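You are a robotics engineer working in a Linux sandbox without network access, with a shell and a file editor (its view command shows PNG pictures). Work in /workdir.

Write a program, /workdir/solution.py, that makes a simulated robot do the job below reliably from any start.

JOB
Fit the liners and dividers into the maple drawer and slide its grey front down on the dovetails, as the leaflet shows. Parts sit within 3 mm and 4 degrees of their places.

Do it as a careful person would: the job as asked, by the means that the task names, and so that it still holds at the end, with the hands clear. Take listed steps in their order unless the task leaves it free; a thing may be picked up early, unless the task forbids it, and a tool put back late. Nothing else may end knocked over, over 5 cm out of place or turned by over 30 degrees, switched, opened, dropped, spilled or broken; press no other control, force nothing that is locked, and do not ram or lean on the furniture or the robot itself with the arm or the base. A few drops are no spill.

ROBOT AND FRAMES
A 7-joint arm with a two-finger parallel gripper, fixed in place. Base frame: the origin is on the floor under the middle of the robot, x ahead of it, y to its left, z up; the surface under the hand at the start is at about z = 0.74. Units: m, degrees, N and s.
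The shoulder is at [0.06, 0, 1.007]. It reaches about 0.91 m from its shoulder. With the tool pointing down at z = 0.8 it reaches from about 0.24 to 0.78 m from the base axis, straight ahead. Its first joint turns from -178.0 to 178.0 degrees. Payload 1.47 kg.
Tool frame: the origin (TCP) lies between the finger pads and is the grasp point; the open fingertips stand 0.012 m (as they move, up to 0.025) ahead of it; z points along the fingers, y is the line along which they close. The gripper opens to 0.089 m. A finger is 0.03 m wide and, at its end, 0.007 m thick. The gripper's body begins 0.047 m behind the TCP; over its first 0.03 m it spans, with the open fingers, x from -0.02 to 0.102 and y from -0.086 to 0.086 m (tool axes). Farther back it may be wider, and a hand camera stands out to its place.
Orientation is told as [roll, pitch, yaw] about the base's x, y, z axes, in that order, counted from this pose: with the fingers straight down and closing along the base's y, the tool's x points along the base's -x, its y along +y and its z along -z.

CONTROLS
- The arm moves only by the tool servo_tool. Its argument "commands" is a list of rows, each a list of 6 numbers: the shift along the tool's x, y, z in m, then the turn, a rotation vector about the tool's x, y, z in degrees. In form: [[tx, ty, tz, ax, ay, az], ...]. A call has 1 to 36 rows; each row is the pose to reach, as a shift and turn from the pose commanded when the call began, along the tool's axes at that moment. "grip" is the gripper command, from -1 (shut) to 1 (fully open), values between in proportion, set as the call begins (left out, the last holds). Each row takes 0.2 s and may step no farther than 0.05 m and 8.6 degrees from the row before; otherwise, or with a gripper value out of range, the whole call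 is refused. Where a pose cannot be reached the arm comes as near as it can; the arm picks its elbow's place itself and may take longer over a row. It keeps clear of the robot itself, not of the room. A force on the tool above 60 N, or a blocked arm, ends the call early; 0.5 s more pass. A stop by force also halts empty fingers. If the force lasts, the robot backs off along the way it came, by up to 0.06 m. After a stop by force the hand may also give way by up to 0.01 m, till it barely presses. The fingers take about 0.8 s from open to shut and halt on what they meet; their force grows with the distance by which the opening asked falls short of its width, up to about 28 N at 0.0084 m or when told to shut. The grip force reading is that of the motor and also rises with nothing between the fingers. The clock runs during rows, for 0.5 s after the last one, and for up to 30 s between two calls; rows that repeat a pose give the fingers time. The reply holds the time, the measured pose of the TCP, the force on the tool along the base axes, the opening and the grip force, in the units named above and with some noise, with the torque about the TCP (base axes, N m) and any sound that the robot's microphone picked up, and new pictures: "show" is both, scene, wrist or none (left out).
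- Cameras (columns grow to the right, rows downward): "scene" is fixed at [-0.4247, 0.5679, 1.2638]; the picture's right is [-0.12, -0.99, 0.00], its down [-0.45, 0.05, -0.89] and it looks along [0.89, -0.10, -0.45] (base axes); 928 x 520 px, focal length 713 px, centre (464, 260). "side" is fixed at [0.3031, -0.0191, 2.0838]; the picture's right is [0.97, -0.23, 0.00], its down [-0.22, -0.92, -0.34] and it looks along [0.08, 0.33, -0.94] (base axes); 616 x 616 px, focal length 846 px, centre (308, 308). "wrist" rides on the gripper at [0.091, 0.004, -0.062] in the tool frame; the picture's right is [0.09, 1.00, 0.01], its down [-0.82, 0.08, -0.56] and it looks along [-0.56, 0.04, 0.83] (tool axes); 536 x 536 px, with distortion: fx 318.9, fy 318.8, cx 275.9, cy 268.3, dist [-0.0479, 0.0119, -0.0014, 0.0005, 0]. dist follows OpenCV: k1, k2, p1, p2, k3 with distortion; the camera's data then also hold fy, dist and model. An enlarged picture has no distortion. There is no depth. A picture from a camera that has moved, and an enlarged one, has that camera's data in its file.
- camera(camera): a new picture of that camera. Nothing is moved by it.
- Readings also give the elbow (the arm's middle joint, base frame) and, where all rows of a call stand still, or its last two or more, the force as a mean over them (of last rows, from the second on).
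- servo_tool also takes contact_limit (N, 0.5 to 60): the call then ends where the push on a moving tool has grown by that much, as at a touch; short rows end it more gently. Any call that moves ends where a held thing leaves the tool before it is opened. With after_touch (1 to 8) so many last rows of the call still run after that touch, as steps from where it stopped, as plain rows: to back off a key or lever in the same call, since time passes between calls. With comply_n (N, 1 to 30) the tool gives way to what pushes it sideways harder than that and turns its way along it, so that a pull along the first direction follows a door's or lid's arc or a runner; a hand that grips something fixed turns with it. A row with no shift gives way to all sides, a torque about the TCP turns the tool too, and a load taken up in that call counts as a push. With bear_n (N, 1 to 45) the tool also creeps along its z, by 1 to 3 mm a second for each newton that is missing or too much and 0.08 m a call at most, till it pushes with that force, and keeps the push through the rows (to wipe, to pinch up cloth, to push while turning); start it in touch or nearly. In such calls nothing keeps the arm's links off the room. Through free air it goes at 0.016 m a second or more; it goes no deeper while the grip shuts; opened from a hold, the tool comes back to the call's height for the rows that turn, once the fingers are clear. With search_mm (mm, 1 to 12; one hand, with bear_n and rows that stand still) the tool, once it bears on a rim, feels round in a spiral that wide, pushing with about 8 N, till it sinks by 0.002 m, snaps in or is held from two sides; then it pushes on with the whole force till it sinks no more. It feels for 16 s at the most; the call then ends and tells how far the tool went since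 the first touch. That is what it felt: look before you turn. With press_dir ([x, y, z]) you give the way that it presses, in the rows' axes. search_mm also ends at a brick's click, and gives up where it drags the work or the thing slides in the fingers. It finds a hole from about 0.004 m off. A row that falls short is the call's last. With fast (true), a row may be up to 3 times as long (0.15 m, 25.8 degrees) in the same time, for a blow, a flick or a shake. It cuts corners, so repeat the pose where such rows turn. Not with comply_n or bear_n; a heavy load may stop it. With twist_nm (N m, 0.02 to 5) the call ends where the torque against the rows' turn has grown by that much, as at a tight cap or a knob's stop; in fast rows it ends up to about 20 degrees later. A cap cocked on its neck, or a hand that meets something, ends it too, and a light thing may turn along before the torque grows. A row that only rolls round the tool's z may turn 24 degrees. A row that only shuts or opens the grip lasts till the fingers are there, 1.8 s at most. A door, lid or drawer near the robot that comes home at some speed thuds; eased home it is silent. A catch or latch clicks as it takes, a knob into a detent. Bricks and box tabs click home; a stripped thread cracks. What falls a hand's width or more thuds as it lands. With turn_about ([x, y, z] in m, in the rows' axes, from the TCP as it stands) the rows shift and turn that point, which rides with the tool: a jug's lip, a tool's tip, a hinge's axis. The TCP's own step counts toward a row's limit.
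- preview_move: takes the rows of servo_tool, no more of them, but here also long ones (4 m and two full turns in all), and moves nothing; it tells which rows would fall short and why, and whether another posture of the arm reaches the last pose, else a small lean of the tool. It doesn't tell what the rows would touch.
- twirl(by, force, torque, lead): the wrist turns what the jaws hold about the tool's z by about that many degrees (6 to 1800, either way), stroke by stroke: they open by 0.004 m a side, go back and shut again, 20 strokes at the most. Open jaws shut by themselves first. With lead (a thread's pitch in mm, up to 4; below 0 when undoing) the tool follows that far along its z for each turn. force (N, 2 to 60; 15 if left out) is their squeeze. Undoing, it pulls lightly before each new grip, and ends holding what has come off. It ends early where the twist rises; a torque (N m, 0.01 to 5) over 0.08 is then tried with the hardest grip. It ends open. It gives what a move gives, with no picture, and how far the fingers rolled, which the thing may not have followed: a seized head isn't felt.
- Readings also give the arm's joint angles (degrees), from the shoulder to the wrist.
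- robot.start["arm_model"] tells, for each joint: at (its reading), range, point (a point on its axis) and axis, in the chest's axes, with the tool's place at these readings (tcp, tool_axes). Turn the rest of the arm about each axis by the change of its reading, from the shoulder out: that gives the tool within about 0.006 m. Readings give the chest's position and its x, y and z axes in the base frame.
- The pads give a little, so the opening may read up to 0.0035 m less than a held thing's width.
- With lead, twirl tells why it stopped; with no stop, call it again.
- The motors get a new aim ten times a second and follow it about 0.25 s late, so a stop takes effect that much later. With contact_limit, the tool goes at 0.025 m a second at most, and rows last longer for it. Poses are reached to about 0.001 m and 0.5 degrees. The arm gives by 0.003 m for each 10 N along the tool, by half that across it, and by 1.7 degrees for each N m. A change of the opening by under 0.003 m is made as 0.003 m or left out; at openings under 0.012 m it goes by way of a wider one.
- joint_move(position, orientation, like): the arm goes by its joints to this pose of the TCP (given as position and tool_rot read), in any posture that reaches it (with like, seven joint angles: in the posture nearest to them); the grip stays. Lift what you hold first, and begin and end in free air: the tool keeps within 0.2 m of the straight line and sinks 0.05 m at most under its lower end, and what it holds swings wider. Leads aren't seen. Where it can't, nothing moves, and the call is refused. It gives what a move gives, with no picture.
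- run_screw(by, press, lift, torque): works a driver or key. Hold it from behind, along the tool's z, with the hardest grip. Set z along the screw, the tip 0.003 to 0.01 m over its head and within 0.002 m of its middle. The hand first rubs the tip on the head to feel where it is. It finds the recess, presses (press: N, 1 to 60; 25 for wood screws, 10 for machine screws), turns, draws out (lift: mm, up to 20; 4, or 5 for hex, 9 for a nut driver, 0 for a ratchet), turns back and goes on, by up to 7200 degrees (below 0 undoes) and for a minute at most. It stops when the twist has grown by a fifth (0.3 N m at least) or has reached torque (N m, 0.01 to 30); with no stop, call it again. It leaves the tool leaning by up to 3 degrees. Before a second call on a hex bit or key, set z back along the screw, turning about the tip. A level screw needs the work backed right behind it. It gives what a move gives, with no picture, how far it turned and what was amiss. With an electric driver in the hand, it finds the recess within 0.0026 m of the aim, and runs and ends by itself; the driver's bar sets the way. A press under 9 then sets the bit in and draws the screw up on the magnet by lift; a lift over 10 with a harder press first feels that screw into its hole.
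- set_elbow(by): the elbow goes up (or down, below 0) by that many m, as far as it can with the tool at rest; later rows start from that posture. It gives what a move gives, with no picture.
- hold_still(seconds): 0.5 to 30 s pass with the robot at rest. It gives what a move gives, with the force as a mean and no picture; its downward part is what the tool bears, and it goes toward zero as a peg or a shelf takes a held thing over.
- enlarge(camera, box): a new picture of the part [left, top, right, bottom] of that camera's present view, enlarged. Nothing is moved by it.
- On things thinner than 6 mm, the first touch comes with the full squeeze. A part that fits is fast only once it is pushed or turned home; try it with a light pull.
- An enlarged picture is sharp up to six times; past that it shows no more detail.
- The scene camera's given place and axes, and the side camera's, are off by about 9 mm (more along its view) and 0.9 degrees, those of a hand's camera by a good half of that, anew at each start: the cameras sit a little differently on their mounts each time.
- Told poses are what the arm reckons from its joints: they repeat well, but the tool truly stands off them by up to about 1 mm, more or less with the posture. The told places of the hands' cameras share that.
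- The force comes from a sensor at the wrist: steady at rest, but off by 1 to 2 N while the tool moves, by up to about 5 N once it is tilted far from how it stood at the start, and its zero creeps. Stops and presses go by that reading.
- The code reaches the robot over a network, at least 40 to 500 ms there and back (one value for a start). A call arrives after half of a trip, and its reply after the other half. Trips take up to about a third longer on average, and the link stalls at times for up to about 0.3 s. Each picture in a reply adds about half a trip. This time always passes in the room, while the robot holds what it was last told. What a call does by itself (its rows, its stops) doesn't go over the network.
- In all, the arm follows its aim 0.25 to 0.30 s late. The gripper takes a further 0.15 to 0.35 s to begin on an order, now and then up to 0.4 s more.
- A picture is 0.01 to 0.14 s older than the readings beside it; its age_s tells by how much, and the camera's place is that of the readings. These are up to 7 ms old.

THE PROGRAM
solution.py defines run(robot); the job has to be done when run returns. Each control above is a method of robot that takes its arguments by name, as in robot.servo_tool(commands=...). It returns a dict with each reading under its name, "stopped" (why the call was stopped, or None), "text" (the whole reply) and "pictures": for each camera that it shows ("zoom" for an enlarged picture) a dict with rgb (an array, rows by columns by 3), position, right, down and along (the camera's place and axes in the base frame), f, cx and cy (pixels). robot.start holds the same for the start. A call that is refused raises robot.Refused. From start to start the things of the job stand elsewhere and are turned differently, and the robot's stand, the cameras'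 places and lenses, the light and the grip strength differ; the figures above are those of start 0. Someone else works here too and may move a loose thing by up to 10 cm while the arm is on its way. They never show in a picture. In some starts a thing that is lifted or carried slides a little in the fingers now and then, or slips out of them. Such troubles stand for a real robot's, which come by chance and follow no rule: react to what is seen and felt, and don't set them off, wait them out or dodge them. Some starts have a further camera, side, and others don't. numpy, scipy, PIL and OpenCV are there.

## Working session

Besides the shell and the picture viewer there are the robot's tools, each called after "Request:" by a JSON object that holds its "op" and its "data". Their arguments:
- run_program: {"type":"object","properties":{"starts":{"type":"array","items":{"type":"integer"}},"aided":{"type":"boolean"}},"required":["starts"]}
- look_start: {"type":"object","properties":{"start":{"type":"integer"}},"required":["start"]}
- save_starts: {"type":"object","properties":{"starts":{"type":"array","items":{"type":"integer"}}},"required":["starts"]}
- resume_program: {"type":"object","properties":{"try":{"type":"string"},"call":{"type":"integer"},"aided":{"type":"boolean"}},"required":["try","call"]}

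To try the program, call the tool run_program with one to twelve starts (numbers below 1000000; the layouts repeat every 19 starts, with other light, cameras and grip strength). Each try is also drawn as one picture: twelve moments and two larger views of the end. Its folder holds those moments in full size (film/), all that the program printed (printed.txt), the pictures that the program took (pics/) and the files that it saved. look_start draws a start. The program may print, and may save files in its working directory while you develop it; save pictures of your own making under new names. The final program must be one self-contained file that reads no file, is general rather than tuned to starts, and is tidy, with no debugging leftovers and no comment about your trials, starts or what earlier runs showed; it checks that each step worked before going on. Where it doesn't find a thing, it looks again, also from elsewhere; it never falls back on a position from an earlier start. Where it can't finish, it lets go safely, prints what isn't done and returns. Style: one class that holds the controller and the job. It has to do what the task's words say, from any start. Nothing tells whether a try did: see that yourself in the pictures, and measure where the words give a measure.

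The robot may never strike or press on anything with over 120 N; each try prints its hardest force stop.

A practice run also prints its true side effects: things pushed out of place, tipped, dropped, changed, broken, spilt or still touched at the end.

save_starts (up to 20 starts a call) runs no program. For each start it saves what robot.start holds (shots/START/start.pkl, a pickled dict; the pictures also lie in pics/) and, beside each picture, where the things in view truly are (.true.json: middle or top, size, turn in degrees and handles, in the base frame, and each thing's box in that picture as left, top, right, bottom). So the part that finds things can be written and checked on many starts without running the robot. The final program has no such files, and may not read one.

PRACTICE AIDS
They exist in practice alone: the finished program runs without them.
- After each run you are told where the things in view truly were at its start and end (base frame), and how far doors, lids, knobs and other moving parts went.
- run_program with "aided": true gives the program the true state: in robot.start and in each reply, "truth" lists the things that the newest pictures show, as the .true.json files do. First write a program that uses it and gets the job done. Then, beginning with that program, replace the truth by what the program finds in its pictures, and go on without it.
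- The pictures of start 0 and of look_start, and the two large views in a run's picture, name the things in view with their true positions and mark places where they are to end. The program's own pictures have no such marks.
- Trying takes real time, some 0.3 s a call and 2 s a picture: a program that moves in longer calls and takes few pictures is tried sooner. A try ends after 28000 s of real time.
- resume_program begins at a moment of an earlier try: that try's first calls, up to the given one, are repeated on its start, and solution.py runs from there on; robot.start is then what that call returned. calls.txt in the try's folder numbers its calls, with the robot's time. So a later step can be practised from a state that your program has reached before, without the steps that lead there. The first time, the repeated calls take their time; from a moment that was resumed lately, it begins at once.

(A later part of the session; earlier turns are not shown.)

```bash
cd /workdir; sed -n 1,430p solution.py
```

```text
"""Fits the liners and dividers into the drawer shell and slides its front on.

The hand camera is calibrated on the shell's rim.  It then finds the racked parts, which are told
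apart by their grooves.  Each part is lowered into its seat by feel and checked by sight.  A part
that has slipped or was moved is searched for and stood up again.

Lengths are in mm and angles in degrees.  A pose is a 4 x 4 matrix.  A part's frame lies in the
middle of its top edge, x along it and z up.  The shell's frame lies in the middle of its rim,
with y toward its back.  All of the kit shares one scale, which is measured.
"""
from contextlib import suppress
from functools import cache
from itertools import combinations, islice, product
from types import SimpleNamespace

import cv2
import numpy as np
from numpy.linalg import inv, norm
from scipy.ndimage import gaussian_filter1d
from scipy.optimize import least_squares, linear_sum_assignment
from scipy.spatial.transform import Rotation
from scipy.special import expit

# About how high the bench is.  It only guides the first look.
TABLE = 740.0

# The kit at scale 1.
SHELL_X, SHELL_Y, SHELL_HEIGHT, WALL = 129.85, 119.25, 61.5, 11.2
RACK, POST = 6.0, 17.0  # Heights of a rack's plate, and of the posts on it.
SLOT_LEAN = 14.0  # About how far a part can tip in its slot.
INNER_X, INNER_Y = SHELL_X - WALL, SHELL_Y - WALL
THICK, HEIGHT, SUNK = 9.5, 48.0, 3.5
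GROOVE, GROOVE_DEPTH, ROW, LANE = 10.5, 3.0, 50.1, 56.85
SIZES = {
    "side liner": (214.6, THICK, HEIGHT),
    "end liner": (216.2, THICK, HEIGHT),
    "long divider": (200.6, THICK, HEIGHT),
    "cross divider": (221.6, THICK, HEIGHT),
    "short divider": (52.0, THICK, HEIGHT),
    "front": (293.0, 18.0, 101.3),
}
HANDLE = (25.0, -30.5, -50.6)  # Half its length, and its y and z on the front.
LEAFLET = (134.0, 420.0, 265.0)  # Depth from its foot to its ridge, width and height.
BOARDS = 2 * ["side liner"] + 2 * ["end liner"] + 3 * ["long divider"] + ["cross divider"]
# Where a divider's notches may be, either way round, and whether in its top (1) or bottom (-1).
NOTCHES = {"long divider": ((-ROW, ROW), 1), "cross divider": ((-LANE, 0, LANE), -1)}

# The shell and the racks as blocks that are mirrored in x and y: from and to x, from and to y, top.
SHELL_BLOCKS = ((0, SHELL_X, 0, SHELL_Y, -HEIGHT - SUNK), (INNER_X, SHELL_X, 0, SHELL_Y, 0),
                (0, SHELL_X, INNER_Y, SHELL_Y, 0), (SHELL_X, SHELL_X + 4, 0, 100, -22))
RACK_BLOCKS = {
    "board": ((0, 96, 0, 19.5, 0), (69.5, 84.5, 6, 19.5, POST)),
    "short divider": ((0, 160, 0, 30, 0), (0, 160, 6, 16, 16)),
    "front": ((0, 96, 0, 30, 0), (69.5, 84.5, 10, 23, POST)),
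}
# Height maps, and the number of directions and least contrast of a picture's straight edges.
MAP_SIZE, MAP_CELL = 800, 1.5
DIRECTIONS, CONTRAST = 18, 0.14

# The leaflet's steps: the kind of part, and its x, y and heading in the shell.
STEPS = (
    ("side liner", THICK / 2 - INNER_X, 0, -90), ("side liner", INNER_X - THICK / 2, 0, 90),
    ("end liner", 0, THICK / 2 - INNER_Y, 0), ("end liner", 0, INNER_Y - THICK / 2, 180),
    ("long divider", -LANE, 0, 90), ("long divider", 0, 0, 90), ("long divider", LANE, 0, 90),
    ("cross divider", 0, ROW, 0),
    ("short divider", -1.5 * LANE, 0, 0), ("short divider", -0.5 * LANE, -ROW, 0),
    ("short divider", 0.5 * LANE, 0, 0), ("short divider", 1.5 * LANE, -ROW, 0),
    ("front", 0, -SHELL_Y - 9.6, 0),
)

# The hand.
TOOL_DOWN = np.diag([-1.0, 1.0, -1.0, 1.0])
FINGERTIP, FULL_OPENING = 25.0, 88.7
# Half width, thickness, top and bottom of the boxes that enclose a finger.
FINGER_BOXES = ((16, 7, -17, 25), (9, 14, -17, 17), (15, 19, -50, -15), (9, 55, -50, -28))
# Low and high corners of the boxes that enclose the body with the camera, and the wrist.
BODY_BOXES = (((-22, -64, -95), (115, 64, -47)), ((-58, -50, -290), (58, 50, -77)))
# Carrying heights above the rim, and how far the fingers draw back from a hold.
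LOW, HIGH, BACK = 140.0, 290.0, 38.0
SPARE = 15.0  # The least gap to the leaflet.
# Views round the shell: the camera's bearing, its place (outward, across, up) and its lean.
CIRCLE = ((0, 90, 0, 440, 5), (125, 90, 0, 290, 0), (85, 10, 0, 290, 30), (45, 95, 20, 270, 0),
          (0, 60, 0, 210, 12), (-45, 95, -20, 270, 0), (-85, 10, 0, 290, 30), (-125, 90, 0, 290, 0))
# The camera's places round a stray part.
AROUND = ((60, 70, 240), (-60, 70, 240), (-60, -70, 240), (60, -70, 240))


def shift(x=0.0, y=0.0, z=0.0):
    pose = np.eye(4)
    pose[:3, 3] = x, y, z
    return pose


def turn(x=0.0, y=0.0, z=0.0):
    """The pose of a rotation vector."""
    pose = np.eye(4)
    pose[:3, :3] = cv2.Rodrigues(np.radians([x, y, z], dtype=float))[0]
    return pose


def twist(six):
    """The pose of a shift and a rotation vector."""
    return shift(*six[:3]) @ turn(*six[3:6])


def untwist(pose):
    """The shift and rotation vector of a pose."""
    return np.r_[pose[:3, 3], Rotation.from_matrix(pose[:3, :3]).as_rotvec(degrees=True)]


def apply(pose, points):
    return np.asarray(points, float) @ pose[:3, :3].T + pose[:3, 3]


def unit(vectors):
    return vectors / norm(vectors, axis=-1, keepdims=True)


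def heading(vector):
    return np.degrees(np.arctan2(vector[1], vector[0]))


def wrap(angle):
    return (angle + 180.0) % 360.0 - 180.0


def level(pose):
    """The same place and heading, without any lean."""
    return shift(*pose[:3, 3]) @ turn(z=heading(pose[:3, 0]))


def tilt(tool):
    """How far a tool pose leans from pointing straight down."""
    return np.degrees(np.arccos(np.clip(-tool[2, 2], -1, 1)))


def grip(opening):
    """The gripper command for an opening."""
    return float(2 * opening / FULL_OPENING - 1)


def sides(corners, z=0.0):
    """The edges of a polygon, as pairs of points.  Wood lies to the left of an edge."""
    points = np.c_[np.array(corners, float), np.full(len(corners), z)]
    return np.stack([points, np.roll(points, -1, axis=0)], axis=1)


def rectangle(x, y):
    return [(-x, -y), (x, -y), (x, y), (-x, y)]


def lattice(x, y):
    """Points spread over a rectangle."""
    return np.array([(u * x, v * y, 0.0) for u, v in product(np.linspace(-1, 1, 7), repeat=2)])


def rim_edges():
    return np.concatenate([sides(rectangle(SHELL_X, SHELL_Y)),
                           sides(rectangle(INNER_X, INNER_Y)[::-1])])


def outline(kind):
    """The edges of a part's top.  A liner's grooves face +y; a long divider's notch is at +x."""
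    x, y = SIZES[kind][0] / 2, SIZES[kind][1] / 2

    def grooves(places, face):
        floor = face - np.sign(face) * GROOVE_DEPTH
        return [(at + side * GROOVE / 2, depth) for at in places
                for side, depth in ((-1, face), (-1, floor), (1, floor), (1, face))]

    if kind == "long divider":
        near, far = ROW - GROOVE / 2, ROW + GROOVE / 2
        body = ([(-x, -y)] + grooves((-ROW, 0), -y) + [(near, -y), (near, y)]
                + grooves((-ROW, 0), y)[::-1] + [(-x, y)])
        return np.concatenate([sides(body), sides([(far, -y), (x, -y), (x, y), (far, y)])])
    places = {"side liner": (-ROW, 0, ROW), "end liner": (-LANE, 0, LANE)}.get(kind, ())
    return sides([(-x, -y), (x, -y), (x, y)] + grooves(places, y)[::-1] + [(-x, y)])


def prism(edges, height):
    """All edges of a body that has this outline on top."""
    foot = edges - (0, 0, height)
    return np.concatenate([edges, foot, np.stack([edges[:, 0], foot[:, 0]], axis=1)])


def inner_lines(edges):
    """Lines on the plain wood beside the long edges."""
    along = edges[:, 1] - edges[:, 0]
    length = norm(along, axis=1, keepdims=True)
    inward, trim = np.cross([0, 0, THICK / 2], along / length), 3 * along / length
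    lines = np.stack([edges[:, 0] + inward + trim, edges[:, 1] + inward - trim], axis=1)
    return lines[length[:, 0] > 20]


def chop(edges, longest, margin):
    """Edges cut into short pieces that stay clear of the corners."""
    pieces = []
    for a, b in edges:
        length = norm(b - a)
        trim = min(margin / length, 0.25)
        stops = np.linspace(trim, 1 - trim, int(np.ceil(length / longest)) + 1)
        points = a + stops[:, None] * (b - a)
        pieces.append(np.stack([points[:-1], points[1:]], axis=1))
    return np.concatenate(pieces)


@cache
def wire_frame(kind):
    """Pieces of a part's edges, about its middle."""
    x, y, z = np.array(SIZES[kind]) / 2
    edges = [((-x, v * y, w * z), (x, v * y, w * z)) for v, w in product((1, -1), repeat=2)]
    ends = np.concatenate([sides(rectangle(y, z), end)[..., [2, 0, 1]] for end in (x, -x)])
    return np.concatenate([chop(np.array(edges), x / 5 + 8, 0), chop(ends, 16, 0)])


@cache
def hand(opening):
    """Points that fill the hand, in the tool's frame.  The fingers draw back as they open."""
    back = 55 - np.sqrt(55 ** 2 - (opening / 2 - 8.5) ** 2)
    boxes = [(low, high, 8 + (high[2] - low[2]) / 10) for low, high in BODY_BOXES]
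    boxes += [((-x, side * opening / 2, top - back), (x, side * (opening / 2 + y), tip - back), 8)
              for x, y, top, tip in FINGER_BOXES for side in (1, -1)]
    grids = ([np.linspace(a, b, int(abs(b - a) / gap + 1.99)) for a, b in zip(low, high)]
             for low, high, gap in boxes)
    return np.array([point for grid in grids for point in product(*grid)])


def ranked(options):
    """Tuples that begin with a score, the highest first."""
    return sorted(options, key=lambda option: -option[0])


def best_apart(scores, places, gap, count):
    """The indices of the best scores whose places lie a gap apart."""
    order, chosen = np.argsort(-scores), []
    while len(order) and len(chosen) < count:
        chosen.append(order[0])
        order = order[norm(places[order] - places[order[0]], axis=1) > gap]
    return chosen


def pixels(shot, points):
    """Where points in the camera's frame lie in its picture."""
    depth = np.maximum(points[..., 2], 1e-3)
    x, y = np.clip(points[..., 0] / depth, -2, 2), np.clip(points[..., 1] / depth, -2, 2)
    k1, k2, p1, p2, k3 = shot.dist
    r2 = np.minimum(x * x + y * y, 3.0)
    gain = 1 + r2 * (k1 + r2 * (k2 + r2 * k3))
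    u = x * gain + 2 * p1 * x * y + p2 * (r2 + 2 * x * x)
    v = y * gain + p1 * (r2 + 2 * y * y) + 2 * p2 * x * y
    return np.stack([u, v], axis=-1) * shot.focal + shot.centre


def rays_through(shot, spots):
    """The rays, in the camera's frame, through spots of its picture."""
    flat = ((spots - shot.centre) / shot.focal).reshape(-1, 1, 2)
    flat = cv2.undistortPoints(flat, np.eye(3), shot.dist).reshape(spots.shape)
    return np.concatenate([flat, np.ones_like(flat[..., :1])], axis=-1)


def ray_hits(origin, rays, low, high, longest=np.inf):
    """Which rays pass through a box that lies along the axes."""
    rays = np.where(np.abs(rays) < 1e-9, 1e-9, rays)
    a, b = (np.asarray(low) - origin) / rays, (np.asarray(high) - origin) / rays
    enter, leave = np.minimum(a, b).max(axis=-1), np.maximum(a, b).min(axis=-1)
    return (enter < leave) & (leave > 0) & (enter < longest)


class DrawerFitter:
    """The controller and the job."""

    def __init__(self, robot):
        self.robot = robot
        self.arm = {key: np.array(value) for key, value in robot.start["arm_model"].items()}
        self.chest = np.eye(4)
        self.chest[:3, :3] = np.transpose(robot.start["chest axes"])
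        self.chest[:3, 3] = 1000 * np.array(robot.start["chest position"])
        self.read(robot.start)
        self.aim = self.tool
        # The hand camera's told seat on the tool, and how its true seat differs.
        self.lens = self.describe(robot.start["pictures"]["wrist"])
        self.mounts = [inv(self.tool) @ self.lens.told]
        self.mount = self.mounts[0]
        self.correction = np.eye(4)
        self.calibrated = False
        # The kit.  The headroom is what a board that stands on its end adds to its height.
        self.scale, self.headroom = 1.0, 0.0
        self.shell = self.bench = self.leaflet = self.last_seen = None
        self.parts = []
        # The held part's pose in the tool's frame, its width between the fingers, and its size.
        self.held = self.width = self.size = None

    # Moving

    def read(self, reply):
        """Takes the readings from a reply."""
        self.reply = reply
        self.tool = shift(*(1000 * np.array(reply["position"])))
        self.tool[:3, :3] = Rotation.from_euler("xyz", reply["tool_rot"], degrees=True).as_matrix()
        self.tool = self.tool @ TOOL_DOWN
        self.joints = np.array(reply["joint angles"])
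        self.opening = 1000 * reply["opening"]
        self.wrench = np.r_[reply.get("mean force", reply["contact_force"]), reply["ft_torque"]]

    def forward(self, joints):
        """The tool's pose at these joint angles, and how it changes with each of them."""
        pose, points, axes = self.chest, [], []
        for point, axis, angle in zip(1000 * self.arm["point"], self.arm["axis"],
                                      joints - self.arm["at"]):
            points.append(apply(pose, point))
            axes.append(pose[:3, :3] @ axis)
            pose = pose @ shift(*point) @ turn(*(axis * angle)) @ shift(*-point)
        tool = shift(*(1000 * self.arm["tcp"]))
        tool[:3, :3] = self.arm["tool_axes"].T
        pose = pose @ tool
        return pose, np.c_[np.radians(np.cross(axes, pose[:3, 3] - points)), axes].T

    def posture(self, pose, easy_bend=140):
        """Elbow-up joint angles for a pose, and how awkward they are (over 100: unusable)."""
        shoulder = apply(self.chest, 1000 * self.arm["point"][0])
        bearing = heading(apply(pose, [0, 0, -250]) - shoulder)
        roll = wrap(bearing - heading(pose[:3, 1]) - 90)
        low, high = self.arm["range"][:, 0] + 3, self.arm["range"][:, 1] - 3
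        joints, free = np.array([bearing, 10, 0, 100, 0, 70, roll]), [0, 1, 3, 4, 5, 6]
        for _ in range(25):
            reached, jacobian = self.forward(joints)
            miss = np.r_[pose[:3, 3] - reached[:3, 3], untwist(pose @ inv(reached))[3:]]
            if np.abs(miss).max() < 0.05:
                break
            step = np.linalg.lstsq(jacobian[:, free], miss, rcond=1e-3)[0]
            joints[free] += step * min(1.0, 25 / np.abs(step).max())
        joints[6] = wrap(joints[6])
        beyond = np.abs(joints - np.clip(joints, low, high)).max()
        folded, stretched = max(0, joints[3] - easy_bend), max(0, 45 - joints[3])
        awkward = (folded / 2.5) ** 2 + (stretched / 3) ** 2 + (abs(joints[6]) / 90) ** 4
        awkward += (max(0, 15 - joints[5]) / 2) ** 2 + (abs(joints[4]) / 80) ** 4
        return joints, awkward + 200 * (beyond > 0) + 200 * (np.abs(miss).max() > 0.5)

    def rows(self, poses, rest=1, **options):
        """Servos through poses and notes the commanded one.  Tells whether the tool got there."""
        commands = [untwist(inv(self.aim) @ pose) / [1000, 1000, 1000, 1, 1, 1] for pose in poses]
        commands = [row.tolist() for row in commands + commands[-1:] * rest]
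        self.read(self.robot.servo_tool(commands=commands, **options))
        arrived = not self.reply["stopped"] and "out of reach" not in self.reply["text"]
        if arrived:
            self.aim = poses[-1]
        elif "row's line" in (self.reply["stopped"] or ""):
            line = [a @ twist(untwist(inv(a) @ b) * k / 20)
                    for a, b in zip([self.aim] + poses, poses) for k in range(21)]
            self.aim = min(line, key=lambda pose: norm((pose - self.tool)[:3, 3]))
        else:
            self.aim = self.tool
        self.check_hold()
        return arrived

    def check_hold(self):
        if self.held is not None and self.opening < self.width / 2:
            self.held, self.last_seen = None, self.tool
            raise RuntimeError("it slipped out of the fingers")

    def move(self, *poses, step=30.0, **options):
        """Goes in straight lines through poses, by at most step in a row."""
        path = [self.aim]
        for pose in poses:
            begin = path[-1]
            six = untwist(inv(begin) @ pose)
            count = int(max(norm(six[:3]) / step, norm(six[3:]) / 7) + 0.999)
            path += [begin @ twist(six * k / count) for k in range(1, count + 1)]
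        return all(self.rows(path[k:k + 30], **options) for k in range(1, len(path), 30))

    def route(self, goal):
        """The stops of a swing to a pose.  It bends inward if its arc comes near the leaflet."""
        if self.leaflet is None:
            return [goal]

        def gaps(stops):
            ends = [self.joints] + [self.posture(stop)[0] for stop in stops]
            return [self.leaflet_gap(self.forward(joints)[0])
                    for a, b in zip(ends, ends[1:]) for joints in np.linspace(a, b, 15)]

        direct = gaps([goal])
        wanted = min(50, direct[0], direct[-1]) - 5
        midway = self.forward((self.joints + self.posture(goal)[0]) / 2)[0]
        inward = -unit(np.r_[midway[:2, 3], 0])
        routes = [[goal]] + [[shift(*(by * inward)) @ midway, goal] for by in (50, 100, 150)]
        return max(routes, key=lambda stops: min(*gaps(stops), wanted))

    def swing(self, goal):
        """Goes through free air by the joints, into the elbow-up posture."""
        for pose in self.route(goal):
            angles = Rotation.from_matrix((pose @ TOOL_DOWN)[:3, :3]).as_euler("xyz", degrees=True)
            try:
                self.read(self.robot.joint_move(position=(pose[:3, 3] / 1000).tolist(),
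                                                orientation=angles.tolist(),
                                                like=self.posture(pose)[0].tolist()))
            except self.robot.Refused:
                return False
            self.aim = self.tool if self.reply["stopped"] else pose
            self.check_hold()
            if self.reply["stopped"]:
                return False
        return True

        self.rows([self.aim], grip=grip(opening))

    def easiest(self, poses):
        """Of several tool poses, the one that the arm takes most easily from where it is."""
        def effort(pose):
            joints, awkward = self.posture(pose)
            return awkward + np.abs(joints - self.joints).max() / 60
        return min(poses, key=effort)

    def viewpoint(self, place, bearing, lean=0.0):
        """The tool pose with the camera at a place, standing out toward a bearing."""
        pose = turn(z=bearing + 180) @ TOOL_DOWN @ turn(y=lean)
        return shift(*(place - apply(pose, self.mount[:3, 3]))) @ pose

    def off_leaflet(self, points):
        """How far points lie off the leaflet, which stands like a tent.  Its ends are less sure."""
        x, y, z = np.moveaxis(apply(inv(self.leaflet), points), -1, 0)
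        depth, width, height = LEAFLET
        return np.max([z * depth / height - x, (np.abs(y) - width / 2) / 3, z - height], axis=0)

    def leaflet_gap(self, pose):
        """How far the hand and what it holds would stay off the leaflet."""
        points = hand(20)
        if self.held is not None:
            corners = np.multiply(list(product(np.linspace(-0.5, 0.5, 9), [0], [0, -1])), self.size)
            points = np.r_[points, apply(self.held, corners)]
```

Request:
{"op": "run_program", "data": {"starts": [69,70,71,72,73,74,75,76,77,78,79,80]}}

```text
start 69: the program ran to its end; ended at 1964 s after 1123 calls; force stops 0; side effects: none; picture: runs/034_start69/film.png
truly, at the start (base frame, m): open drawer shell middle [0.399, 0.119, 0.766], turned -77.0 degrees; grey drawer front middle [0.329, 0.482, 0.793], turned -166.0 degrees; side liner middle [0.374, 0.307, 0.765], turned 14.0 degrees; end liner middle [0.364, 0.346, 0.765], turned -166.0 degrees; side liner middle [0.354, 0.384, 0.765], turned -166.0 degrees; end liner middle [0.345, 0.423, 0.765], turned 14.0 degrees; long divider middle [0.463, -0.042, 0.765], turned 14.0 degrees; long divider middle [0.473, -0.081, 0.765], turned 14.0 degrees; long divider middle [0.482, -0.12, 0.765], turned 14.0 degrees; cross divider middle [0.492, -0.158, 0.765], turned 14.0 degrees; short divider middle [0.382, -0.238, 0.765], turned 14.0 degrees; short divider middle [0.464, -0.217, 0.765], turned 14.0 degrees; short divider middle [0.546, -0.196, 0.765], turned 14.0 degrees; short divider middle [0.628, -0.175, 0.765], turned 14.0 degrees; drawer leaflet middle [0.689, 0.129, 0.867], turned -81.0 degrees
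truly, at the end (base frame, m): open drawer shell middle [0.4, 0.116, 0.766], turned -77.0 degrees; grey drawer front middle [0.261, 0.083, 0.787], turned -77.0 degrees; side liner middle [0.432, 0.003, 0.769], turned 13.0 degrees; end liner middle [0.301, 0.092, 0.769], turned -77.0 degrees; side liner middle [0.377, 0.232, 0.769], turned -167.0 degrees; end liner middle [0.508, 0.142, 0.769], turned 103.0 degrees; long divider middle [0.418, 0.06, 0.769], turned 13.0 degrees; long divider middle [0.405, 0.117, 0.769], turned 13.0 degrees; long divider middle [0.391, 0.174, 0.769], turned 13.0 degrees; cross divider middle [0.455, 0.129, 0.769], turned 104.0 degrees; short divider middle [0.412, 0.089, 0.769], turned -76.0 degrees; short divider middle [0.347, 0.133, 0.769], turned -76.0 degrees; short divider middle [0.384, 0.202, 0.769], turned 104.0 degrees; short divider middle [0.375, 0.02, 0.769], turned -77.0 degrees; drawer leaflet middle [0.689, 0.129, 0.867], turned -81.0 degrees
Starting over with the side liner: it slipped out of the fingers.
Starting over with the cross divider: it would not go in.
Starting over with the short divider: it slipped out of the fingers.
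Starting over with the front: the arm could not get down there.

start 70: the program ran to its end; ended at 2146 s after 1072 calls; force stops 0; side effects: none; picture: runs/034_start70/film.png
truly, at the start (base frame, m): open drawer shell middle [0.386, 0.232, 0.766], turned -143.0 degrees; grey drawer front middle [0.264, 0.55, 0.792], turned -149.0 degrees; side liner middle [0.576, 0.015, 0.765], turned -149.0 degrees; end liner middle [0.348, 0.395, 0.765], turned 31.0 degrees; side liner middle [0.536, 0.081, 0.765], turned 31.0 degrees; end liner middle [0.308, 0.461, 0.765], turned -149.0 degrees; long divider middle [0.328, 0.428, 0.765], turned 31.0 degrees; long divider middle [0.596, -0.018, 0.765], turned 31.0 degrees; long divider middle [0.556, 0.048, 0.765], turned -149.0 degrees; cross divider middle [0.285, 0.494, 0.765], turned -149.0 degrees; short divider middle [0.515, -0.123, 0.765], turned 31.0 degrees; short divider middle [0.586, -0.081, 0.765], turned 31.0 degrees; short divider middle [0.656, -0.038, 0.765], turned 31.0 degrees; short divider middle [0.727, 0.004, 0.765], turned 31.0 degrees
truly, at the end (base frame, m): open drawer shell middle [0.386, 0.225, 0.766], turned -147.0 degrees; grey drawer front middle [0.31, 0.342, 0.786], turned -147.0 degrees; side liner middle [0.292, 0.16, 0.769], turned -57.0 degrees; end liner middle [0.444, 0.135, 0.769], turned 33.0 degrees; side liner middle [0.484, 0.284, 0.769], turned 123.0 degrees; end liner middle [0.332, 0.309, 0.769], turned -147.0 degrees; long divider middle [0.388, 0.222, 0.769], turned -57.0 degrees; long divider middle [0.34, 0.191, 0.769], turned -57.0 degrees; long divider middle [0.436, 0.254, 0.769], turned -57.0 degrees; cross divider middle [0.415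, 0.18, 0.769], turned -147.0 degrees; short divider middle [0.288, 0.218, 0.769], turned -147.0 degrees; short divider middle [0.364, 0.207, 0.769], turned 33.0 degrees; short divider middle [0.385, 0.281, 0.769], turned 33.0 degrees; short divider middle [0.459, 0.269, 0.769], turned 32.0 degrees; drawer leaflet middle [0.613, 0.411, 0.868], turned -55.0 degrees
Starting over with the side liner: it slipped out of the fingers.
Starting over with the long divider: it would not go in.
Starting over with the front: it would not go in.
Starting over with the front: it would not go in.

start 71: the program ran to its end; ended at 1195 s after 612 calls; force stops 0; side effects: none; picture: runs/034_start71/film.png
truly, at the start (base frame, m): open drawer shell middle [0.488, 0.245, 0.765], turned -76.0 degrees; grey drawer front middle [0.423, 0.606, 0.789], turned -168.0 degrees; side liner middle [0.562, -0.032, 0.764], turned 12.0 degrees; end liner middle [0.459, 0.44, 0.764], turned 12.0 degrees; side liner middle [0.436, 0.55, 0.764], turned 12.0 degrees; end liner middle [0.554, 0.004, 0.764], turned 12.0 degrees; long divider middle [0.444, 0.513, 0.764], turned 12.0 degrees; long divider middle [0.546, 0.041, 0.764], turned 12.0 degrees; long divider middle [0.538, 0.077, 0.764], turned 12.0 degrees; cross divider middle [0.451, 0.477, 0.764], turned 12.0 degrees; short divider middle [0.456, -0.103, 0.764], turned 12.0 degrees; short divider middle [0.534, -0.086, 0.764], turned 12.0 degrees; short divider middle [0.611, -0.069, 0.764], turned 12.0 degrees; short divider middle [0.689, -0.052, 0.764], turned 12.0 degrees
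truly, at the end (base frame, m): open drawer shell middle [0.487, 0.245, 0.765], turned -76.0 degrees; grey drawer front middle [0.483, 0.496, 0.777], turned -149.0 degrees; side liner middle [0.465, 0.353, 0.767], turned -166.0 degrees; end liner middle [0.588, 0.27, 0.767], turned 104.0 degrees; side liner middle [0.519, 0.139, 0.767], turned 14.0 degrees; end liner middle [0.394, 0.222, 0.767], turned -76.0 degrees; long divider middle [0.505, 0.193, 0.767], turned 14.0 degrees; long divider middle [0.492, 0.247, 0.767], turned 14.0 degrees; long divider middle [0.478, 0.3, 0.767], turned 14.0 degrees; cross divider middle [0.539, 0.258, 0.767], turned 104.0 degrees; short divider middle [0.465, 0.154, 0.767], turned -76.0 degrees; short divider middle [0.499, 0.22, 0.767], turned 104.0 degrees; short divider middle [0.438, 0.261, 0.767], turned 104.0 degrees; short divider middle [0.472, 0.326, 0.767], turned 104.0 degrees; drawer leaflet middle [0.752, 0.333, 0.867], turned -81.0 degrees
Starting over with the side liner: it slipped out of the fingers.
Starting over with the side liner: it slipped out of the fingers.
Starting over with the long divider: it slipped out of the fingers.
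Starting over with the long divider: it slipped out of the fingers.
Starting over with the front: it slipped out of the fingers.
Stopped: the front has fallen and could not be stood up again.
Not fitted: front

start 72: the program ran to its end; ended at 1067 s after 474 calls; force stops 0; side effects: none; picture: runs/034_start72/film.png
truly, at the start (base frame, m): open drawer shell middle [0.439, 0.079, 0.777], turned -170.0 degrees; grey drawer front middle [0.382, 0.455, 0.803], turned -171.0 degrees; side liner middle [0.411, 0.279, 0.776], turned 9.0 degrees; end liner middle [0.398, 0.356, 0.776], turned 9.0 degrees; side liner middle [0.392, 0.395, 0.776], turned 9.0 degrees; end liner middle [0.404, 0.317, 0.776], turned 9.0 degrees; long divider middle [0.489, -0.196, 0.776], turned 9.0 degrees; long divider middle [0.476, -0.118, 0.776], turned 9.0 degrees; long divider middle [0.483, -0.157, 0.776], turned 9.0 degrees; cross divider middle [0.47, -0.079, 0.776], turned 9.0 degrees; short divider middle [0.374, -0.265, 0.776], turned 9.0 degrees; short divider middle [0.449, -0.253, 0.776], turned 9.0 degrees; short divider middle [0.539, -0.238, 0.776], turned 9.0 degrees; short divider middle [0.621, -0.224, 0.776], turned 9.0 degrees; black lead middle [0.438, -0.388, 0.749]; black lead plug middle [0.506, -0.395, 0.752], turned -68.0 degrees
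truly, at the end (base frame, m): open drawer shell middle [0.439, 0.08, 0.777], turned -170.0 degrees; grey drawer front middle [0.414, 0.219, 0.798], turned -170.0 degrees; side liner middle [0.554, 0.097, 0.78], turned 100.0 degrees; end liner middle [0.421, 0.179, 0.78], turned -170.0 degrees; side liner middle [0.325, 0.055, 0.78], turned -80.0 degrees; end liner middle [0.459, -0.028, 0.78], turned 10.0 degrees; long divider middle [0.44, 0.076, 0.78], turned -80.0 degrees; long divider middle [0.383, 0.066, 0.78], turned -80.0 degrees; long divider middle [0.497, 0.087, 0.78], turned -80.0 degrees; cross divider middle [0.449, 0.026, 0.78], turned 10.0 degrees; short divider middle [0.345, 0.111, 0.78], turned 10.0 degrees; short divider middle [0.412, 0.071, 0.78], turned 10.0 degrees; short divider middle [0.459, 0.132, 0.78], turned 10.0 degrees; short divider middle [0.525, 0.092, 0.78], turned 10.0 degrees; drawer leaflet middle [0.687, 0.177, 0.879], turned -77.0 degrees
Starting over with the short divider: it slipped out of the fingers.

start 73: the program ran to its end; ended at 984 s after 400 calls; force stops 0; side effects: none; picture: runs/034_start73/film.png
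truly, at the start (base frame, m): open drawer shell middle [0.42, -0.03, 0.768], turned 171.0 degrees; grey drawer front middle [0.532, 0.336, 0.794], turned 167.0 degrees; side liner middle [0.408, -0.191, 0.767], turned -13.0 degrees; end liner middle [0.507, 0.196, 0.767], turned 167.0 degrees; side liner middle [0.398, -0.23, 0.767], turned -13.0 degrees; end liner middle [0.38, -0.307, 0.767], turned 167.0 degrees; long divider middle [0.509, 0.238, 0.767], turned -13.0 degrees; long divider middle [0.49, 0.161, 0.767], turned 167.0 degrees; long divider middle [0.389, -0.268, 0.767], turned -13.0 degrees; cross divider middle [0.518, 0.276, 0.767], turned 167.0 degrees; short divider middle [0.246, -0.326, 0.767], turned -13.0 degrees; short divider middle [0.328, -0.346, 0.767], turned -13.0 degrees; short divider middle [0.41, -0.365, 0.767], turned -13.0 degrees; short divider middle [0.492, -0.384, 0.767], turned -13.0 degrees
truly, at the end (base frame, m): open drawer shell middle [0.42, -0.03, 0.768], turned 171.0 degrees; grey drawer front middle [0.443, 0.11, 0.788], turned 171.0 degrees; side liner middle [0.304, -0.017, 0.771], turned -99.0 degrees; end liner middle [0.403, -0.139, 0.771], turned -9.0 degrees; side liner middle [0.535, -0.054, 0.771], turned 81.0 degrees; end liner middle [0.437, 0.07, 0.771], turned 171.0 degrees; long divider middle [0.42, -0.035, 0.771], turned -99.0 degrees; long divider middle [0.477, -0.044, 0.771], turned -99.0 degrees; long divider middle [0.362, -0.026, 0.771], turned -99.0 degrees; cross divider middle [0.411, -0.086, 0.771], turned 171.0 degrees; short divider middle [0.342, 0.03, 0.771], turned -9.0 degrees; short divider middle [0.391, -0.031, 0.771], turned -10.0 degrees; short divider middle [0.457,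 0.011, 0.771], turned -9.0 degrees; short divider middle [0.507, -0.049, 0.771], turned -9.0 degrees; drawer leaflet middle [0.701, -0.051, 0.869], turned -103.0 degrees

start 74: the program ran to its end; ended at 1116 s after 525 calls; force stops 0; side effects: none; picture: runs/034_start74/film.png
truly, at the start (base frame, m): open drawer shell middle [0.212, 0.473, 0.777], turned -134.0 degrees; grey drawer front middle [-0.085, 0.668, 0.802], turned -122.0 degrees; side liner middle [0.06, 0.575, 0.776], turned 58.0 degrees; end liner middle [-0.004, 0.616, 0.776], turned 58.0 degrees; side liner middle [0.435, 0.337, 0.776], turned 58.0 degrees; end liner middle [-0.036, 0.636, 0.776], turned 58.0 degrees; long divider middle [0.371, 0.377, 0.776], turned 58.0 degrees; long divider middle [0.403, 0.357, 0.776], turned 58.0 degrees; long divider middle [0.467, 0.316, 0.776], turned -122.0 degrees; cross divider middle [0.028, 0.596, 0.776], turned -122.0 degrees; short divider middle [0.441, 0.186, 0.776], turned 56.0 degrees; short divider middle [0.486, 0.257, 0.776], turned 58.0 degrees; short divider middle [0.529, 0.325, 0.776], turned 58.0 degrees; short divider middle [0.572, 0.393, 0.776], turned 58.0 degrees; black lead plug middle [0.57, 0.229, 0.752], turned -66.0 degrees; drawer leaflet middle [0.323, 0.736, 0.879], turned -33.0 degrees
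truly, at the end (base frame, m): open drawer shell middle [0.212, 0.473, 0.777], turned -134.0 degrees; grey drawer front middle [0.114, 0.567, 0.796], turned -134.0 degrees; side liner middle [0.138, 0.39, 0.779], turned -44.0 degrees; end liner middle [0.142, 0.541, 0.779], turned -134.0 degrees; side liner middle [0.292, 0.552, 0.779], turned 136.0 degrees; end liner middle [0.288, 0.401, 0.779], turned 46.0 degrees; long divider middle [0.215, 0.471, 0.779], turned -44.0 degrees; long divider middle [0.176, 0.431, 0.779], turned -44.0 degrees; long divider middle [0.254, 0.512, 0.779], turned -44.0 degrees; cross divider middle [0.251, 0.437, 0.779], turned -134.0 degrees; short divider middle [0.122, 0.445, 0.779], turned -134.0 degrees; short divider middle [0.196, 0.452, 0.779], turned 47.0 degrees; short divider middle [0.199, 0.526, 0.779], turned 46.0 degrees; short divider middle [0.273, 0.532, 0.779], turned 47.0 degrees; drawer leaflet middle [0.323, 0.736, 0.879], turned -33.0 degrees
Starting over with the cross divider: it slipped out of the fingers.

start 75: the program ran to its end; ended at 1270 s after 591 calls; force stops 0; side effects: none; picture: runs/034_start75/film.png
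truly, at the start (base frame, m): open drawer shell middle [0.409, -0.061, 0.775], turned 172.0 degrees; grey drawer front middle [0.511, 0.291, 0.8], turned 168.0 degrees; side liner middle [0.476, 0.12, 0.774], turned -12.0 degrees; end liner middle [0.491, 0.195, 0.774], turned -12.0 degrees; side liner middle [0.483, 0.158, 0.774], turned -12.0 degrees; end liner middle [0.386, -0.314, 0.774], turned 168.0 degrees; long divider middle [0.401, -0.239, 0.774], turned -12.0 degrees; long divider middle [0.394, -0.277, 0.774], turned -12.0 degrees; long divider middle [0.499, 0.233, 0.774], turned 168.0 degrees; cross divider middle [0.378, -0.352, 0.774], turned -12.0 degrees; short divider middle [0.249, -0.375, 0.774], turned -12.0 degrees; short divider middle [0.321, -0.39, 0.774], turned -11.0 degrees; short divider middle [0.409, -0.408, 0.774], turned -12.0 degrees; short divider middle [0.483, -0.423, 0.774], turned -14.0 degrees
truly, at the end (base frame, m): open drawer shell middle [0.409, -0.061, 0.775], turned 172.0 degrees; grey drawer front middle [0.429, 0.076, 0.795], turned 172.0 degrees; side liner middle [0.296, -0.048, 0.778], turned -98.0 degrees; end liner middle [0.394, -0.167, 0.778], turned -8.0 degrees; side liner middle [0.521, -0.081, 0.778], turned 82.0 degrees; end liner middle [0.424, 0.037, 0.778], turned 172.0 degrees; long divider middle [0.409, -0.065, 0.778], turned -98.0 degrees; long divider middle [0.465, -0.073, 0.778], turned -98.0 degrees; long divider middle [0.353, -0.057, 0.778], turned -98.0 degrees; cross divider middle [0.402, -0.114, 0.778], turned -8.0 degrees; short divider middle [0.332, -0.003, 0.778], turned -8.0 degrees; short divider middle [0.38, -0.06, 0.778], turned -8.0 degrees; short divider middle [0.444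, -0.019, 0.778], turned -8.0 degrees; short divider middle [0.493, -0.077, 0.778], turned -8.0 degrees; drawer leaflet middle [0.7, -0.154, 0.877], turned -102.0 degrees
Starting over with the side liner: something lay in the fingers' way.
Starting over with the end liner: it slipped out of the fingers.

start 76: the program ran to its end; ended at 945 s after 423 calls; force stops 0; side effects: none; picture: runs/034_start76/film.png
truly, at the start (base frame, m): open drawer shell middle [0.403, 0.441, 0.772], turned -40.0 degrees; grey drawer front middle [0.19, 0.721, 0.798], turned -139.0 degrees; side liner middle [0.595, 0.251, 0.771], turned -139.0 degrees; end liner middle [0.255, 0.645, 0.771], turned 41.0 degrees; side liner middle [0.307, 0.585, 0.771], turned -139.0 degrees; end liner middle [0.577, 0.29, 0.771], turned -139.0 degrees; long divider middle [0.543, 0.311, 0.771], turned 41.0 degrees; long divider middle [0.229, 0.675, 0.771], turned -139.0 degrees; long divider middle [0.621, 0.221, 0.771], turned -139.0 degrees; cross divider middle [0.281, 0.615, 0.771], turned -139.0 degrees; short divider middle [0.558, 0.101, 0.771], turned 41.0 degrees; short divider middle [0.616, 0.152, 0.771], turned 38.0 degrees; short divider middle [0.685, 0.211, 0.771], turned 41.0 degrees; short divider middle [0.749, 0.266, 0.771], turned 41.0 degrees; black lead middle [0.664, 0.01, 0.743]; black lead plug middle [0.723, 0.08, 0.746], turned -65.0 degrees
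truly, at the end (base frame, m): open drawer shell middle [0.402, 0.44, 0.772], turned -40.0 degrees; grey drawer front middle [0.311, 0.331, 0.792], turned -40.0 degrees; side liner middle [0.316, 0.519, 0.775], turned -130.0 degrees; end liner middle [0.474, 0.524, 0.775], turned 140.0 degrees; side liner middle [0.495, 0.369, 0.775], turned 50.0 degrees; end liner middle [0.337, 0.363, 0.775], turned -40.0 degrees; long divider middle [0.361, 0.482, 0.775], turned 50.0 degrees; long divider middle [0.45, 0.407, 0.775], turned 50.0 degrees; long divider middle [0.406, 0.444, 0.775], turned 50.0 degrees; cross divider middle [0.439, 0.483, 0.775], turned -40.0 degrees; short divider middle [0.429, 0.425, 0.775], turned -40.0 degrees; short divider middle [0.35, 0.424, 0.775], turned 140.0 degrees; short divider middle [0.338, 0.501, 0.775], turned 140.0 degrees; short divider middle [0.439, 0.349, 0.775], turned -40.0 degrees; drawer leaflet middle [0.631, 0.621, 0.873], turned -45.0 degrees

start 77: the program ran to its end; ended at 916 s after 421 calls; force stops 0; side effects: none; picture: runs/034_start77/film.png
truly, at the start (base frame, m): open drawer shell middle [0.387, 0.347, 0.764], turned -61.0 degrees; grey drawer front middle [0.184, 0.631, 0.789], turned -143.0 degrees; side liner middle [0.286, 0.497, 0.763], turned 37.0 degrees; end liner middle [0.241, 0.556, 0.763], turned 37.0 degrees; side liner middle [0.263, 0.527, 0.763], turned 37.0 degrees; end liner middle [0.219, 0.586, 0.763], turned 37.0 degrees; long divider middle [0.578, 0.112, 0.763], turned 37.0 degrees; long divider middle [0.533, 0.171, 0.763], turned 37.0 degrees; long divider middle [0.556, 0.141, 0.763], turned 37.0 degrees; cross divider middle [0.511, 0.2,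 0.763], turned 37.0 degrees; short divider middle [0.512, 0.004, 0.763], turned 37.0 degrees; short divider middle [0.575, 0.051, 0.763], turned 37.0 degrees; short divider middle [0.638, 0.099, 0.763], turned 37.0 degrees; short divider middle [0.7, 0.146, 0.763], turned 37.0 degrees; drawer leaflet middle [0.6, 0.517, 0.867], turned -59.0 degrees
truly, at the end (base frame, m): open drawer shell middle [0.386, 0.346, 0.764], turned -61.0 degrees; grey drawer front middle [0.27, 0.282, 0.783], turned -61.0 degrees; side liner middle [0.338, 0.444, 0.767], turned -151.0 degrees; end liner middle [0.303, 0.301, 0.767], turned -61.0 degrees; side liner middle [0.442, 0.252, 0.767], turned 29.0 degrees; end liner middle [0.477, 0.396, 0.767], turned 119.0 degrees; long divider middle [0.416, 0.301, 0.767], turned 29.0 degrees; long divider middle [0.364, 0.396, 0.767], turned 29.0 degrees; long divider middle [0.39, 0.349, 0.767], turned 29.0 degrees; cross divider middle [0.432, 0.372, 0.767], turned 119.0 degrees; short divider middle [0.387, 0.254, 0.767], turned 118.0 degrees; short divider middle [0.404, 0.324, 0.767], turned 118.0 degrees; short divider middle [0.335, 0.349, 0.767], turned 119.0 degrees; short divider middle [0.351, 0.42, 0.767], turned 118.0 degrees; drawer leaflet middle [0.6, 0.517, 0.867], turned -59.0 degrees

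start 78: the program ran to its end; ended at 1449 s after 685 calls; force stops 0; side effects: none; picture: runs/034_start78/film.png
truly, at the start (base frame, m): open drawer shell middle [0.36, 0.17, 0.763], turned 17.0 degrees; grey drawer front middle [0.326, 0.522, 0.788], turned -168.0 degrees; side liner middle [0.361, 0.354, 0.762], turned 12.0 degrees; end liner middle [0.345, 0.428, 0.762], turned 12.0 degrees; side liner middle [0.338, 0.465, 0.762], turned 12.0 degrees; end liner middle [0.353, 0.391, 0.762], turned 12.0 degrees; long divider middle [0.436, -0.008, 0.762], turned 12.0 degrees; long divider middle [0.444, -0.045, 0.762], turned 12.0 degrees; long divider middle [0.452, -0.082, 0.762], turned 12.0 degrees; cross divider middle [0.459, -0.118, 0.762], turned 12.0 degrees; short divider middle [0.352, -0.189, 0.762], turned 12.0 degrees; short divider middle [0.43, -0.173, 0.762], turned 12.0 degrees; short divider middle [0.508, -0.156, 0.762], turned 12.0 degrees; short divider middle [0.587, -0.14, 0.762], turned 12.0 degrees; drawer leaflet middle [0.677, 0.192, 0.865], turned -77.0 degrees
truly, at the end (base frame, m): open drawer shell middle [0.36, 0.17, 0.763], turned 17.0 degrees; grey drawer front middle [0.4, 0.041, 0.782], turned 17.0 degrees; side liner middle [0.252, 0.141, 0.766], turned -73.0 degrees; end liner middle [0.329, 0.27, 0.766], turned -163.0 degrees; side liner middle [0.465, 0.208, 0.766], turned 107.0 degrees; end liner middle [0.389, 0.078, 0.766], turned 17.0 degrees; long divider middle [0.411, 0.191, 0.766], turned 107.0 degrees; long divider middle [0.359, 0.174, 0.766], turned 107.0 degrees; long divider middle [0.306, 0.158, 0.766], turned 107.0 degrees; cross divider middle [0.344, 0.221, 0.766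], turned 17.0 degrees; short divider middle [0.452, 0.153, 0.766], turned -163.0 degrees; short divider middle [0.385, 0.183, 0.766], turned -162.0 degrees; short divider middle [0.347, 0.119, 0.766], turned 17.0 degrees; short divider middle [0.279, 0.15, 0.766], turned -163.0 degrees; drawer leaflet middle [0.677, 0.192, 0.865], turned -77.0 degrees
Starting over with the long divider: it slipped out of the fingers.
Starting over with the front: it would not go in.

start 79: the program ran to its end; ended at 1048 s after 449 calls; force stops 0; side effects: none; picture: runs/034_start79/film.png
truly, at the start (base frame, m): open drawer shell middle [0.411, 0.283, 0.767], turned 99.0 degrees; grey drawer front middle [0.361, 0.619, 0.792], turned -165.0 degrees; side liner middle [0.376, 0.562, 0.766], turned 15.0 degrees; end liner middle [0.53, -0.015, 0.766], turned -165.0 degrees; side liner middle [0.386, 0.525, 0.766], turned -165.0 degrees; end liner middle [0.5, 0.096, 0.766], turned -165.0 degrees; long divider middle [0.406, 0.451, 0.766], turned -165.0 degrees; long divider middle [0.396, 0.488, 0.766], turned -165.0 degrees; long divider middle [0.51, 0.059, 0.766], turned 15.0 degrees; cross divider middle [0.52, 0.022, 0.766], turned -165.0 degrees; short divider middle [0.425, -0.093, 0.766], turned 15.0 degrees; short divider middle [0.503, -0.072, 0.766], turned 15.0 degrees; short divider middle [0.582, -0.051, 0.766], turned 15.0 degrees; short divider middle [0.656, -0.031, 0.766], turned 17.0 degrees; drawer leaflet middle [0.703, 0.412, 0.868], turned -76.0 degrees
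truly, at the end (base frame, m): open drawer shell middle [0.409, 0.281, 0.767], turned 99.0 degrees; grey drawer front middle [0.545, 0.303, 0.786], turned 99.0 degrees; side liner middle [0.386, 0.392, 0.769], turned -171.0 degrees; end liner middle [0.303, 0.264, 0.769], turned -81.0 degrees; side liner middle [0.424, 0.169, 0.769], turned 9.0 degrees; end liner middle [0.506, 0.297, 0.769], turned 99.0 degrees; long divider middle [0.414, 0.225, 0.769], turned -171.0 degrees; long divider middle [0.405, 0.281, 0.769], turned -171.0 degrees; long divider middle [0.395, 0.337, 0.769], turned -171.0 degrees; cross divider middle [0.355, 0.273, 0.769], turned -80.0 degrees; short divider middle [0.44, 0.373, 0.769], turned -80.0 degrees; short divider middle [0.4, 0.309, 0.769], turned 99.0 degrees; short divider middle [0.459, 0.261, 0.769], turned 100.0 degrees; short divider middle [0.419, 0.197, 0.769], turned 99.0 degrees; drawer leaflet middle [0.703, 0.412, 0.868], turned -76.0 degrees

start 80: the program ran to its end; ended at 1008 s after 430 calls; force stops 0; side effects: none; picture: runs/034_start80/film.png
truly, at the start (base frame, m): open drawer shell middle [0.357, 0.48, 0.774], turned -29.0 degrees; grey drawer front middle [0.081, 0.7, 0.8], turned -123.0 degrees; side liner middle [0.222, 0.598, 0.773], turned 56.0 degrees; end liner middle [0.158, 0.641, 0.773], turned 56.0 degrees; side liner middle [0.19, 0.62, 0.773], turned 56.0 degrees; end liner middle [0.126, 0.662, 0.773], turned 56.0 degrees; long divider middle [0.528, 0.395, 0.773], turned 56.0 degrees; long divider middle [0.56, 0.374, 0.773], turned 56.0 degrees; long divider middle [0.592, 0.353, 0.773], turned 56.0 degrees; cross divider middle [0.624, 0.331, 0.773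], turned 56.0 degrees; short divider middle [0.596, 0.204, 0.773], turned 56.0 degrees; short divider middle [0.641, 0.272, 0.773], turned 56.0 degrees; short divider middle [0.686, 0.339, 0.773], turned 56.0 degrees; short divider middle [0.731, 0.407, 0.773], turned 56.0 degrees
truly, at the end (base frame, m): open drawer shell middle [0.357, 0.479, 0.774], turned -29.0 degrees; grey drawer front middle [0.291, 0.359, 0.794], turned -29.0 degrees; side liner middle [0.26, 0.538, 0.777], turned -119.0 degrees; end liner middle [0.309, 0.393, 0.777], turned -29.0 degrees; side liner middle [0.458, 0.429, 0.777], turned 61.0 degrees; end liner middle [0.408, 0.573, 0.777], turned 151.0 degrees; long divider middle [0.309, 0.511, 0.777], turned 61.0 degrees; long divider middle [0.359, 0.484, 0.777], turned 61.0 degrees; long divider middle [0.408, 0.457, 0.777], turned 61.0 degrees; cross divider middle [0.383, 0.527, 0.777], turned -29.0 degrees; short divider middle [0.31, 0.454, 0.777], turned -29.0 degrees; short divider middle [0.285, 0.525, 0.777], turned 152.0 degrees; short divider middle [0.383, 0.471, 0.777], turned -29.0 degrees; short divider middle [0.409, 0.4, 0.777], turned -29.0 degrees; drawer leaflet middle [0.585, 0.682, 0.876], turned -30.0 degrees
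```

```bash
cd /workdir; cat dev/endcheck.py; ls runs/034_start71; python3 dev/endcheck.py <<'E'
69;766 787 769;400 116 -77;261 83 -77;432 3 13;301 92 -77;377 232 -167;508 142 103;418 60 13;405 117 13;391 174 13;455 129 104;412 89 -76;347 133 -76;384 202 104;375 20 -77
70;766 786 769;386 225 -147;310 342 -147;292 160 -57;444 135 33;484 284 123;332 309 -147;388 222 -57;340 191 -57;436 254 -57;415 180 -147;288 218 -147;364 207 33;385 281 33;459 269 32
72;777 798 780;439 80 -170;414 219 -170;554 97 100;421 179 -170;325 55 -80;459 -28 10;440 76 -80;383 66 -80;497 87 -80;449 26 10;345 111 10;412 71 10;459 132 10;525 92 10
73;768 788 771;420 -30 171;443 110 171;304 -17 -99;403 -139 -9;535 -54 81;437 70 171;420 -35 -99;477 -44 -99;362 -26 -99;411 -86 171;342 30 -9;391 -31 -10;457 11 -9;507 -49 -9
74;777 796 779;212 473 -134;114 567 -134;138 390 -44;142 541 -134;292 552 136;288 401 46;215 471 -44;176 431 -44;254 512 -44;251 437 -134;122 445 -134;196 452 47;199 526 46;273 532 47
75;775 795 778;409 -61 172;429 76 172;296 -48 -98;394 -167 -8;521 -81 82;424 37 172;409 -65 -98;465 -73 -98;353 -57 -98;402 -114 -8;332 -3 -8;380 -60 -8;444 -19 -8;493 -77 -8
76;772 792 775;402 440 -40;311 331 -40;316 519 -130;474 524 140;495 369 50;337 363 -40;361 482 50;450 407 50;406 444 50;439 483 -40;429 425 -40;350 424 140;338 501 140;439 349 -40
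77;764 783 767;386 346 -61;270 282 -61;338 444 -151;303 301 -61;442 252 29;477 396 119;416 301 29;364 396 29;390 349 29;432 372 119;387 254 118;404 324 118;335 349 119;351 420 118
78;763 782 766;360 170 17;400 41 17;252 141 -73;329 270 -163;465 208 107;389 78 17;411 191 107;359 174 107;306 158 107;344 221 17;452 153 -163;385 183 -162;347 119 17;279 150 -163
79;767 786 769;409 281 99;545 303 99;386 392 -171;303 264 -81;424 169 9;506 297 99;414 225 -171;405 281 -171;395 337 -171;355 273 -80;440 373 -80;400 309 99;459 261 100;419 197 99
80;774 794 777;357 479 -29;291 359 -29;260 538 -119;309 393 -29;458 429 61;408 573 151;309 511 61;359 484 61;408 457 61;383 527 -29;310 454 -29;285 525 152;383 471 -29;409 400 -29
E
```

```text
import sys; sys.path.insert(0,'/workdir/dev')
from util import *
from lib import *
K=['front','side liner','end liner','side liner','end liner']+3*['long divider']+['cross divider']+4*['short divider']
for line in sys.stdin:
    n,z,*rest=line.strip().split(';'); n=int(n); zs,zf,zp=map(float,z.split()); R=np.array([r.split() for r in rest],float)
    s=max([t for t in things(n%19) if 'front' in t['name']][0]['size'])*1000/293
    best=None
    for dy in np.linspace(-.5,.5,11):
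        S=shift(R[0,0],R[0,1])@turn(z=R[0,2]+dy)@shift(0,4.4*s); used=set(); E=[]
        for k,(x,y,a) in zip(K,R[1:]):
            P=inv(S)@shift(x,y)@turn(z=a)@shift(0,13.6*s*(k=='front'))
            d,i=min((np.hypot(P[0,3]-st[1]*s,P[1,3]-st[2]*s),i) for i,st in enumerate(STEPS) if st[0]==k); used.add(i)
            da=wrap(heading(P[:3,0])-STEPS[i][3])
            if k in('cross divider','short divider'): da=wrap(2*da)/2
            E.append((d,abs(da)))
        E=np.array(E)
        if best is None or (E[:,0]**2).sum()<best[0]: best=((E[:,0]**2).sum(),E.max(0),len(used))
    print(n,'scale %.3f worst %.1f mm %.1f deg seats %d'%(s,*best[1],best[2]),'dz front %.1f boards %.1f'%(zf-zs-(101.3-61.5)/2*s, zp-zs-(61.5/2-3.5-24)*s))
calls.txt
film
film.png
pics
printed.txt
solution.py
69 scale 1.034 worst 0.9 mm 0.5 deg seats 13 dz front 0.4 boards -0.4
70 scale 1.003 worst 2.0 mm 0.9 deg seats 13 dz front 0.0 boards -0.3
72 scale 1.020 worst 1.0 mm 0.4 deg seats 13 dz front 0.7 boards -0.3
73 scale 1.031 worst 1.4 mm 0.8 deg seats 13 dz front -0.5 boards -0.3
74 scale 0.983 worst 2.2 mm 0.7 deg seats 13 dz front -0.6 boards -1.2
75 scale 1.000 worst 1.3 mm 0.3 deg seats 13 dz front 0.1 boards -0.2
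76 scale 1.027 worst 1.8 mm 0.1 deg seats 13 dz front -0.4 boards -0.3
77 scale 0.962 worst 1.1 mm 0.7 deg seats 13 dz front -0.2 boards -0.1
78 scale 0.976 worst 1.0 mm 0.6 deg seats 13 dz front -0.4 boards -0.2
79 scale 0.997 worst 1.1 mm 0.6 deg seats 13 dz front -0.8 boards -1.2
80 scale 0.993 worst 2.0 mm 0.8 deg seats 13 dz front 0.2 boards -0.2
```

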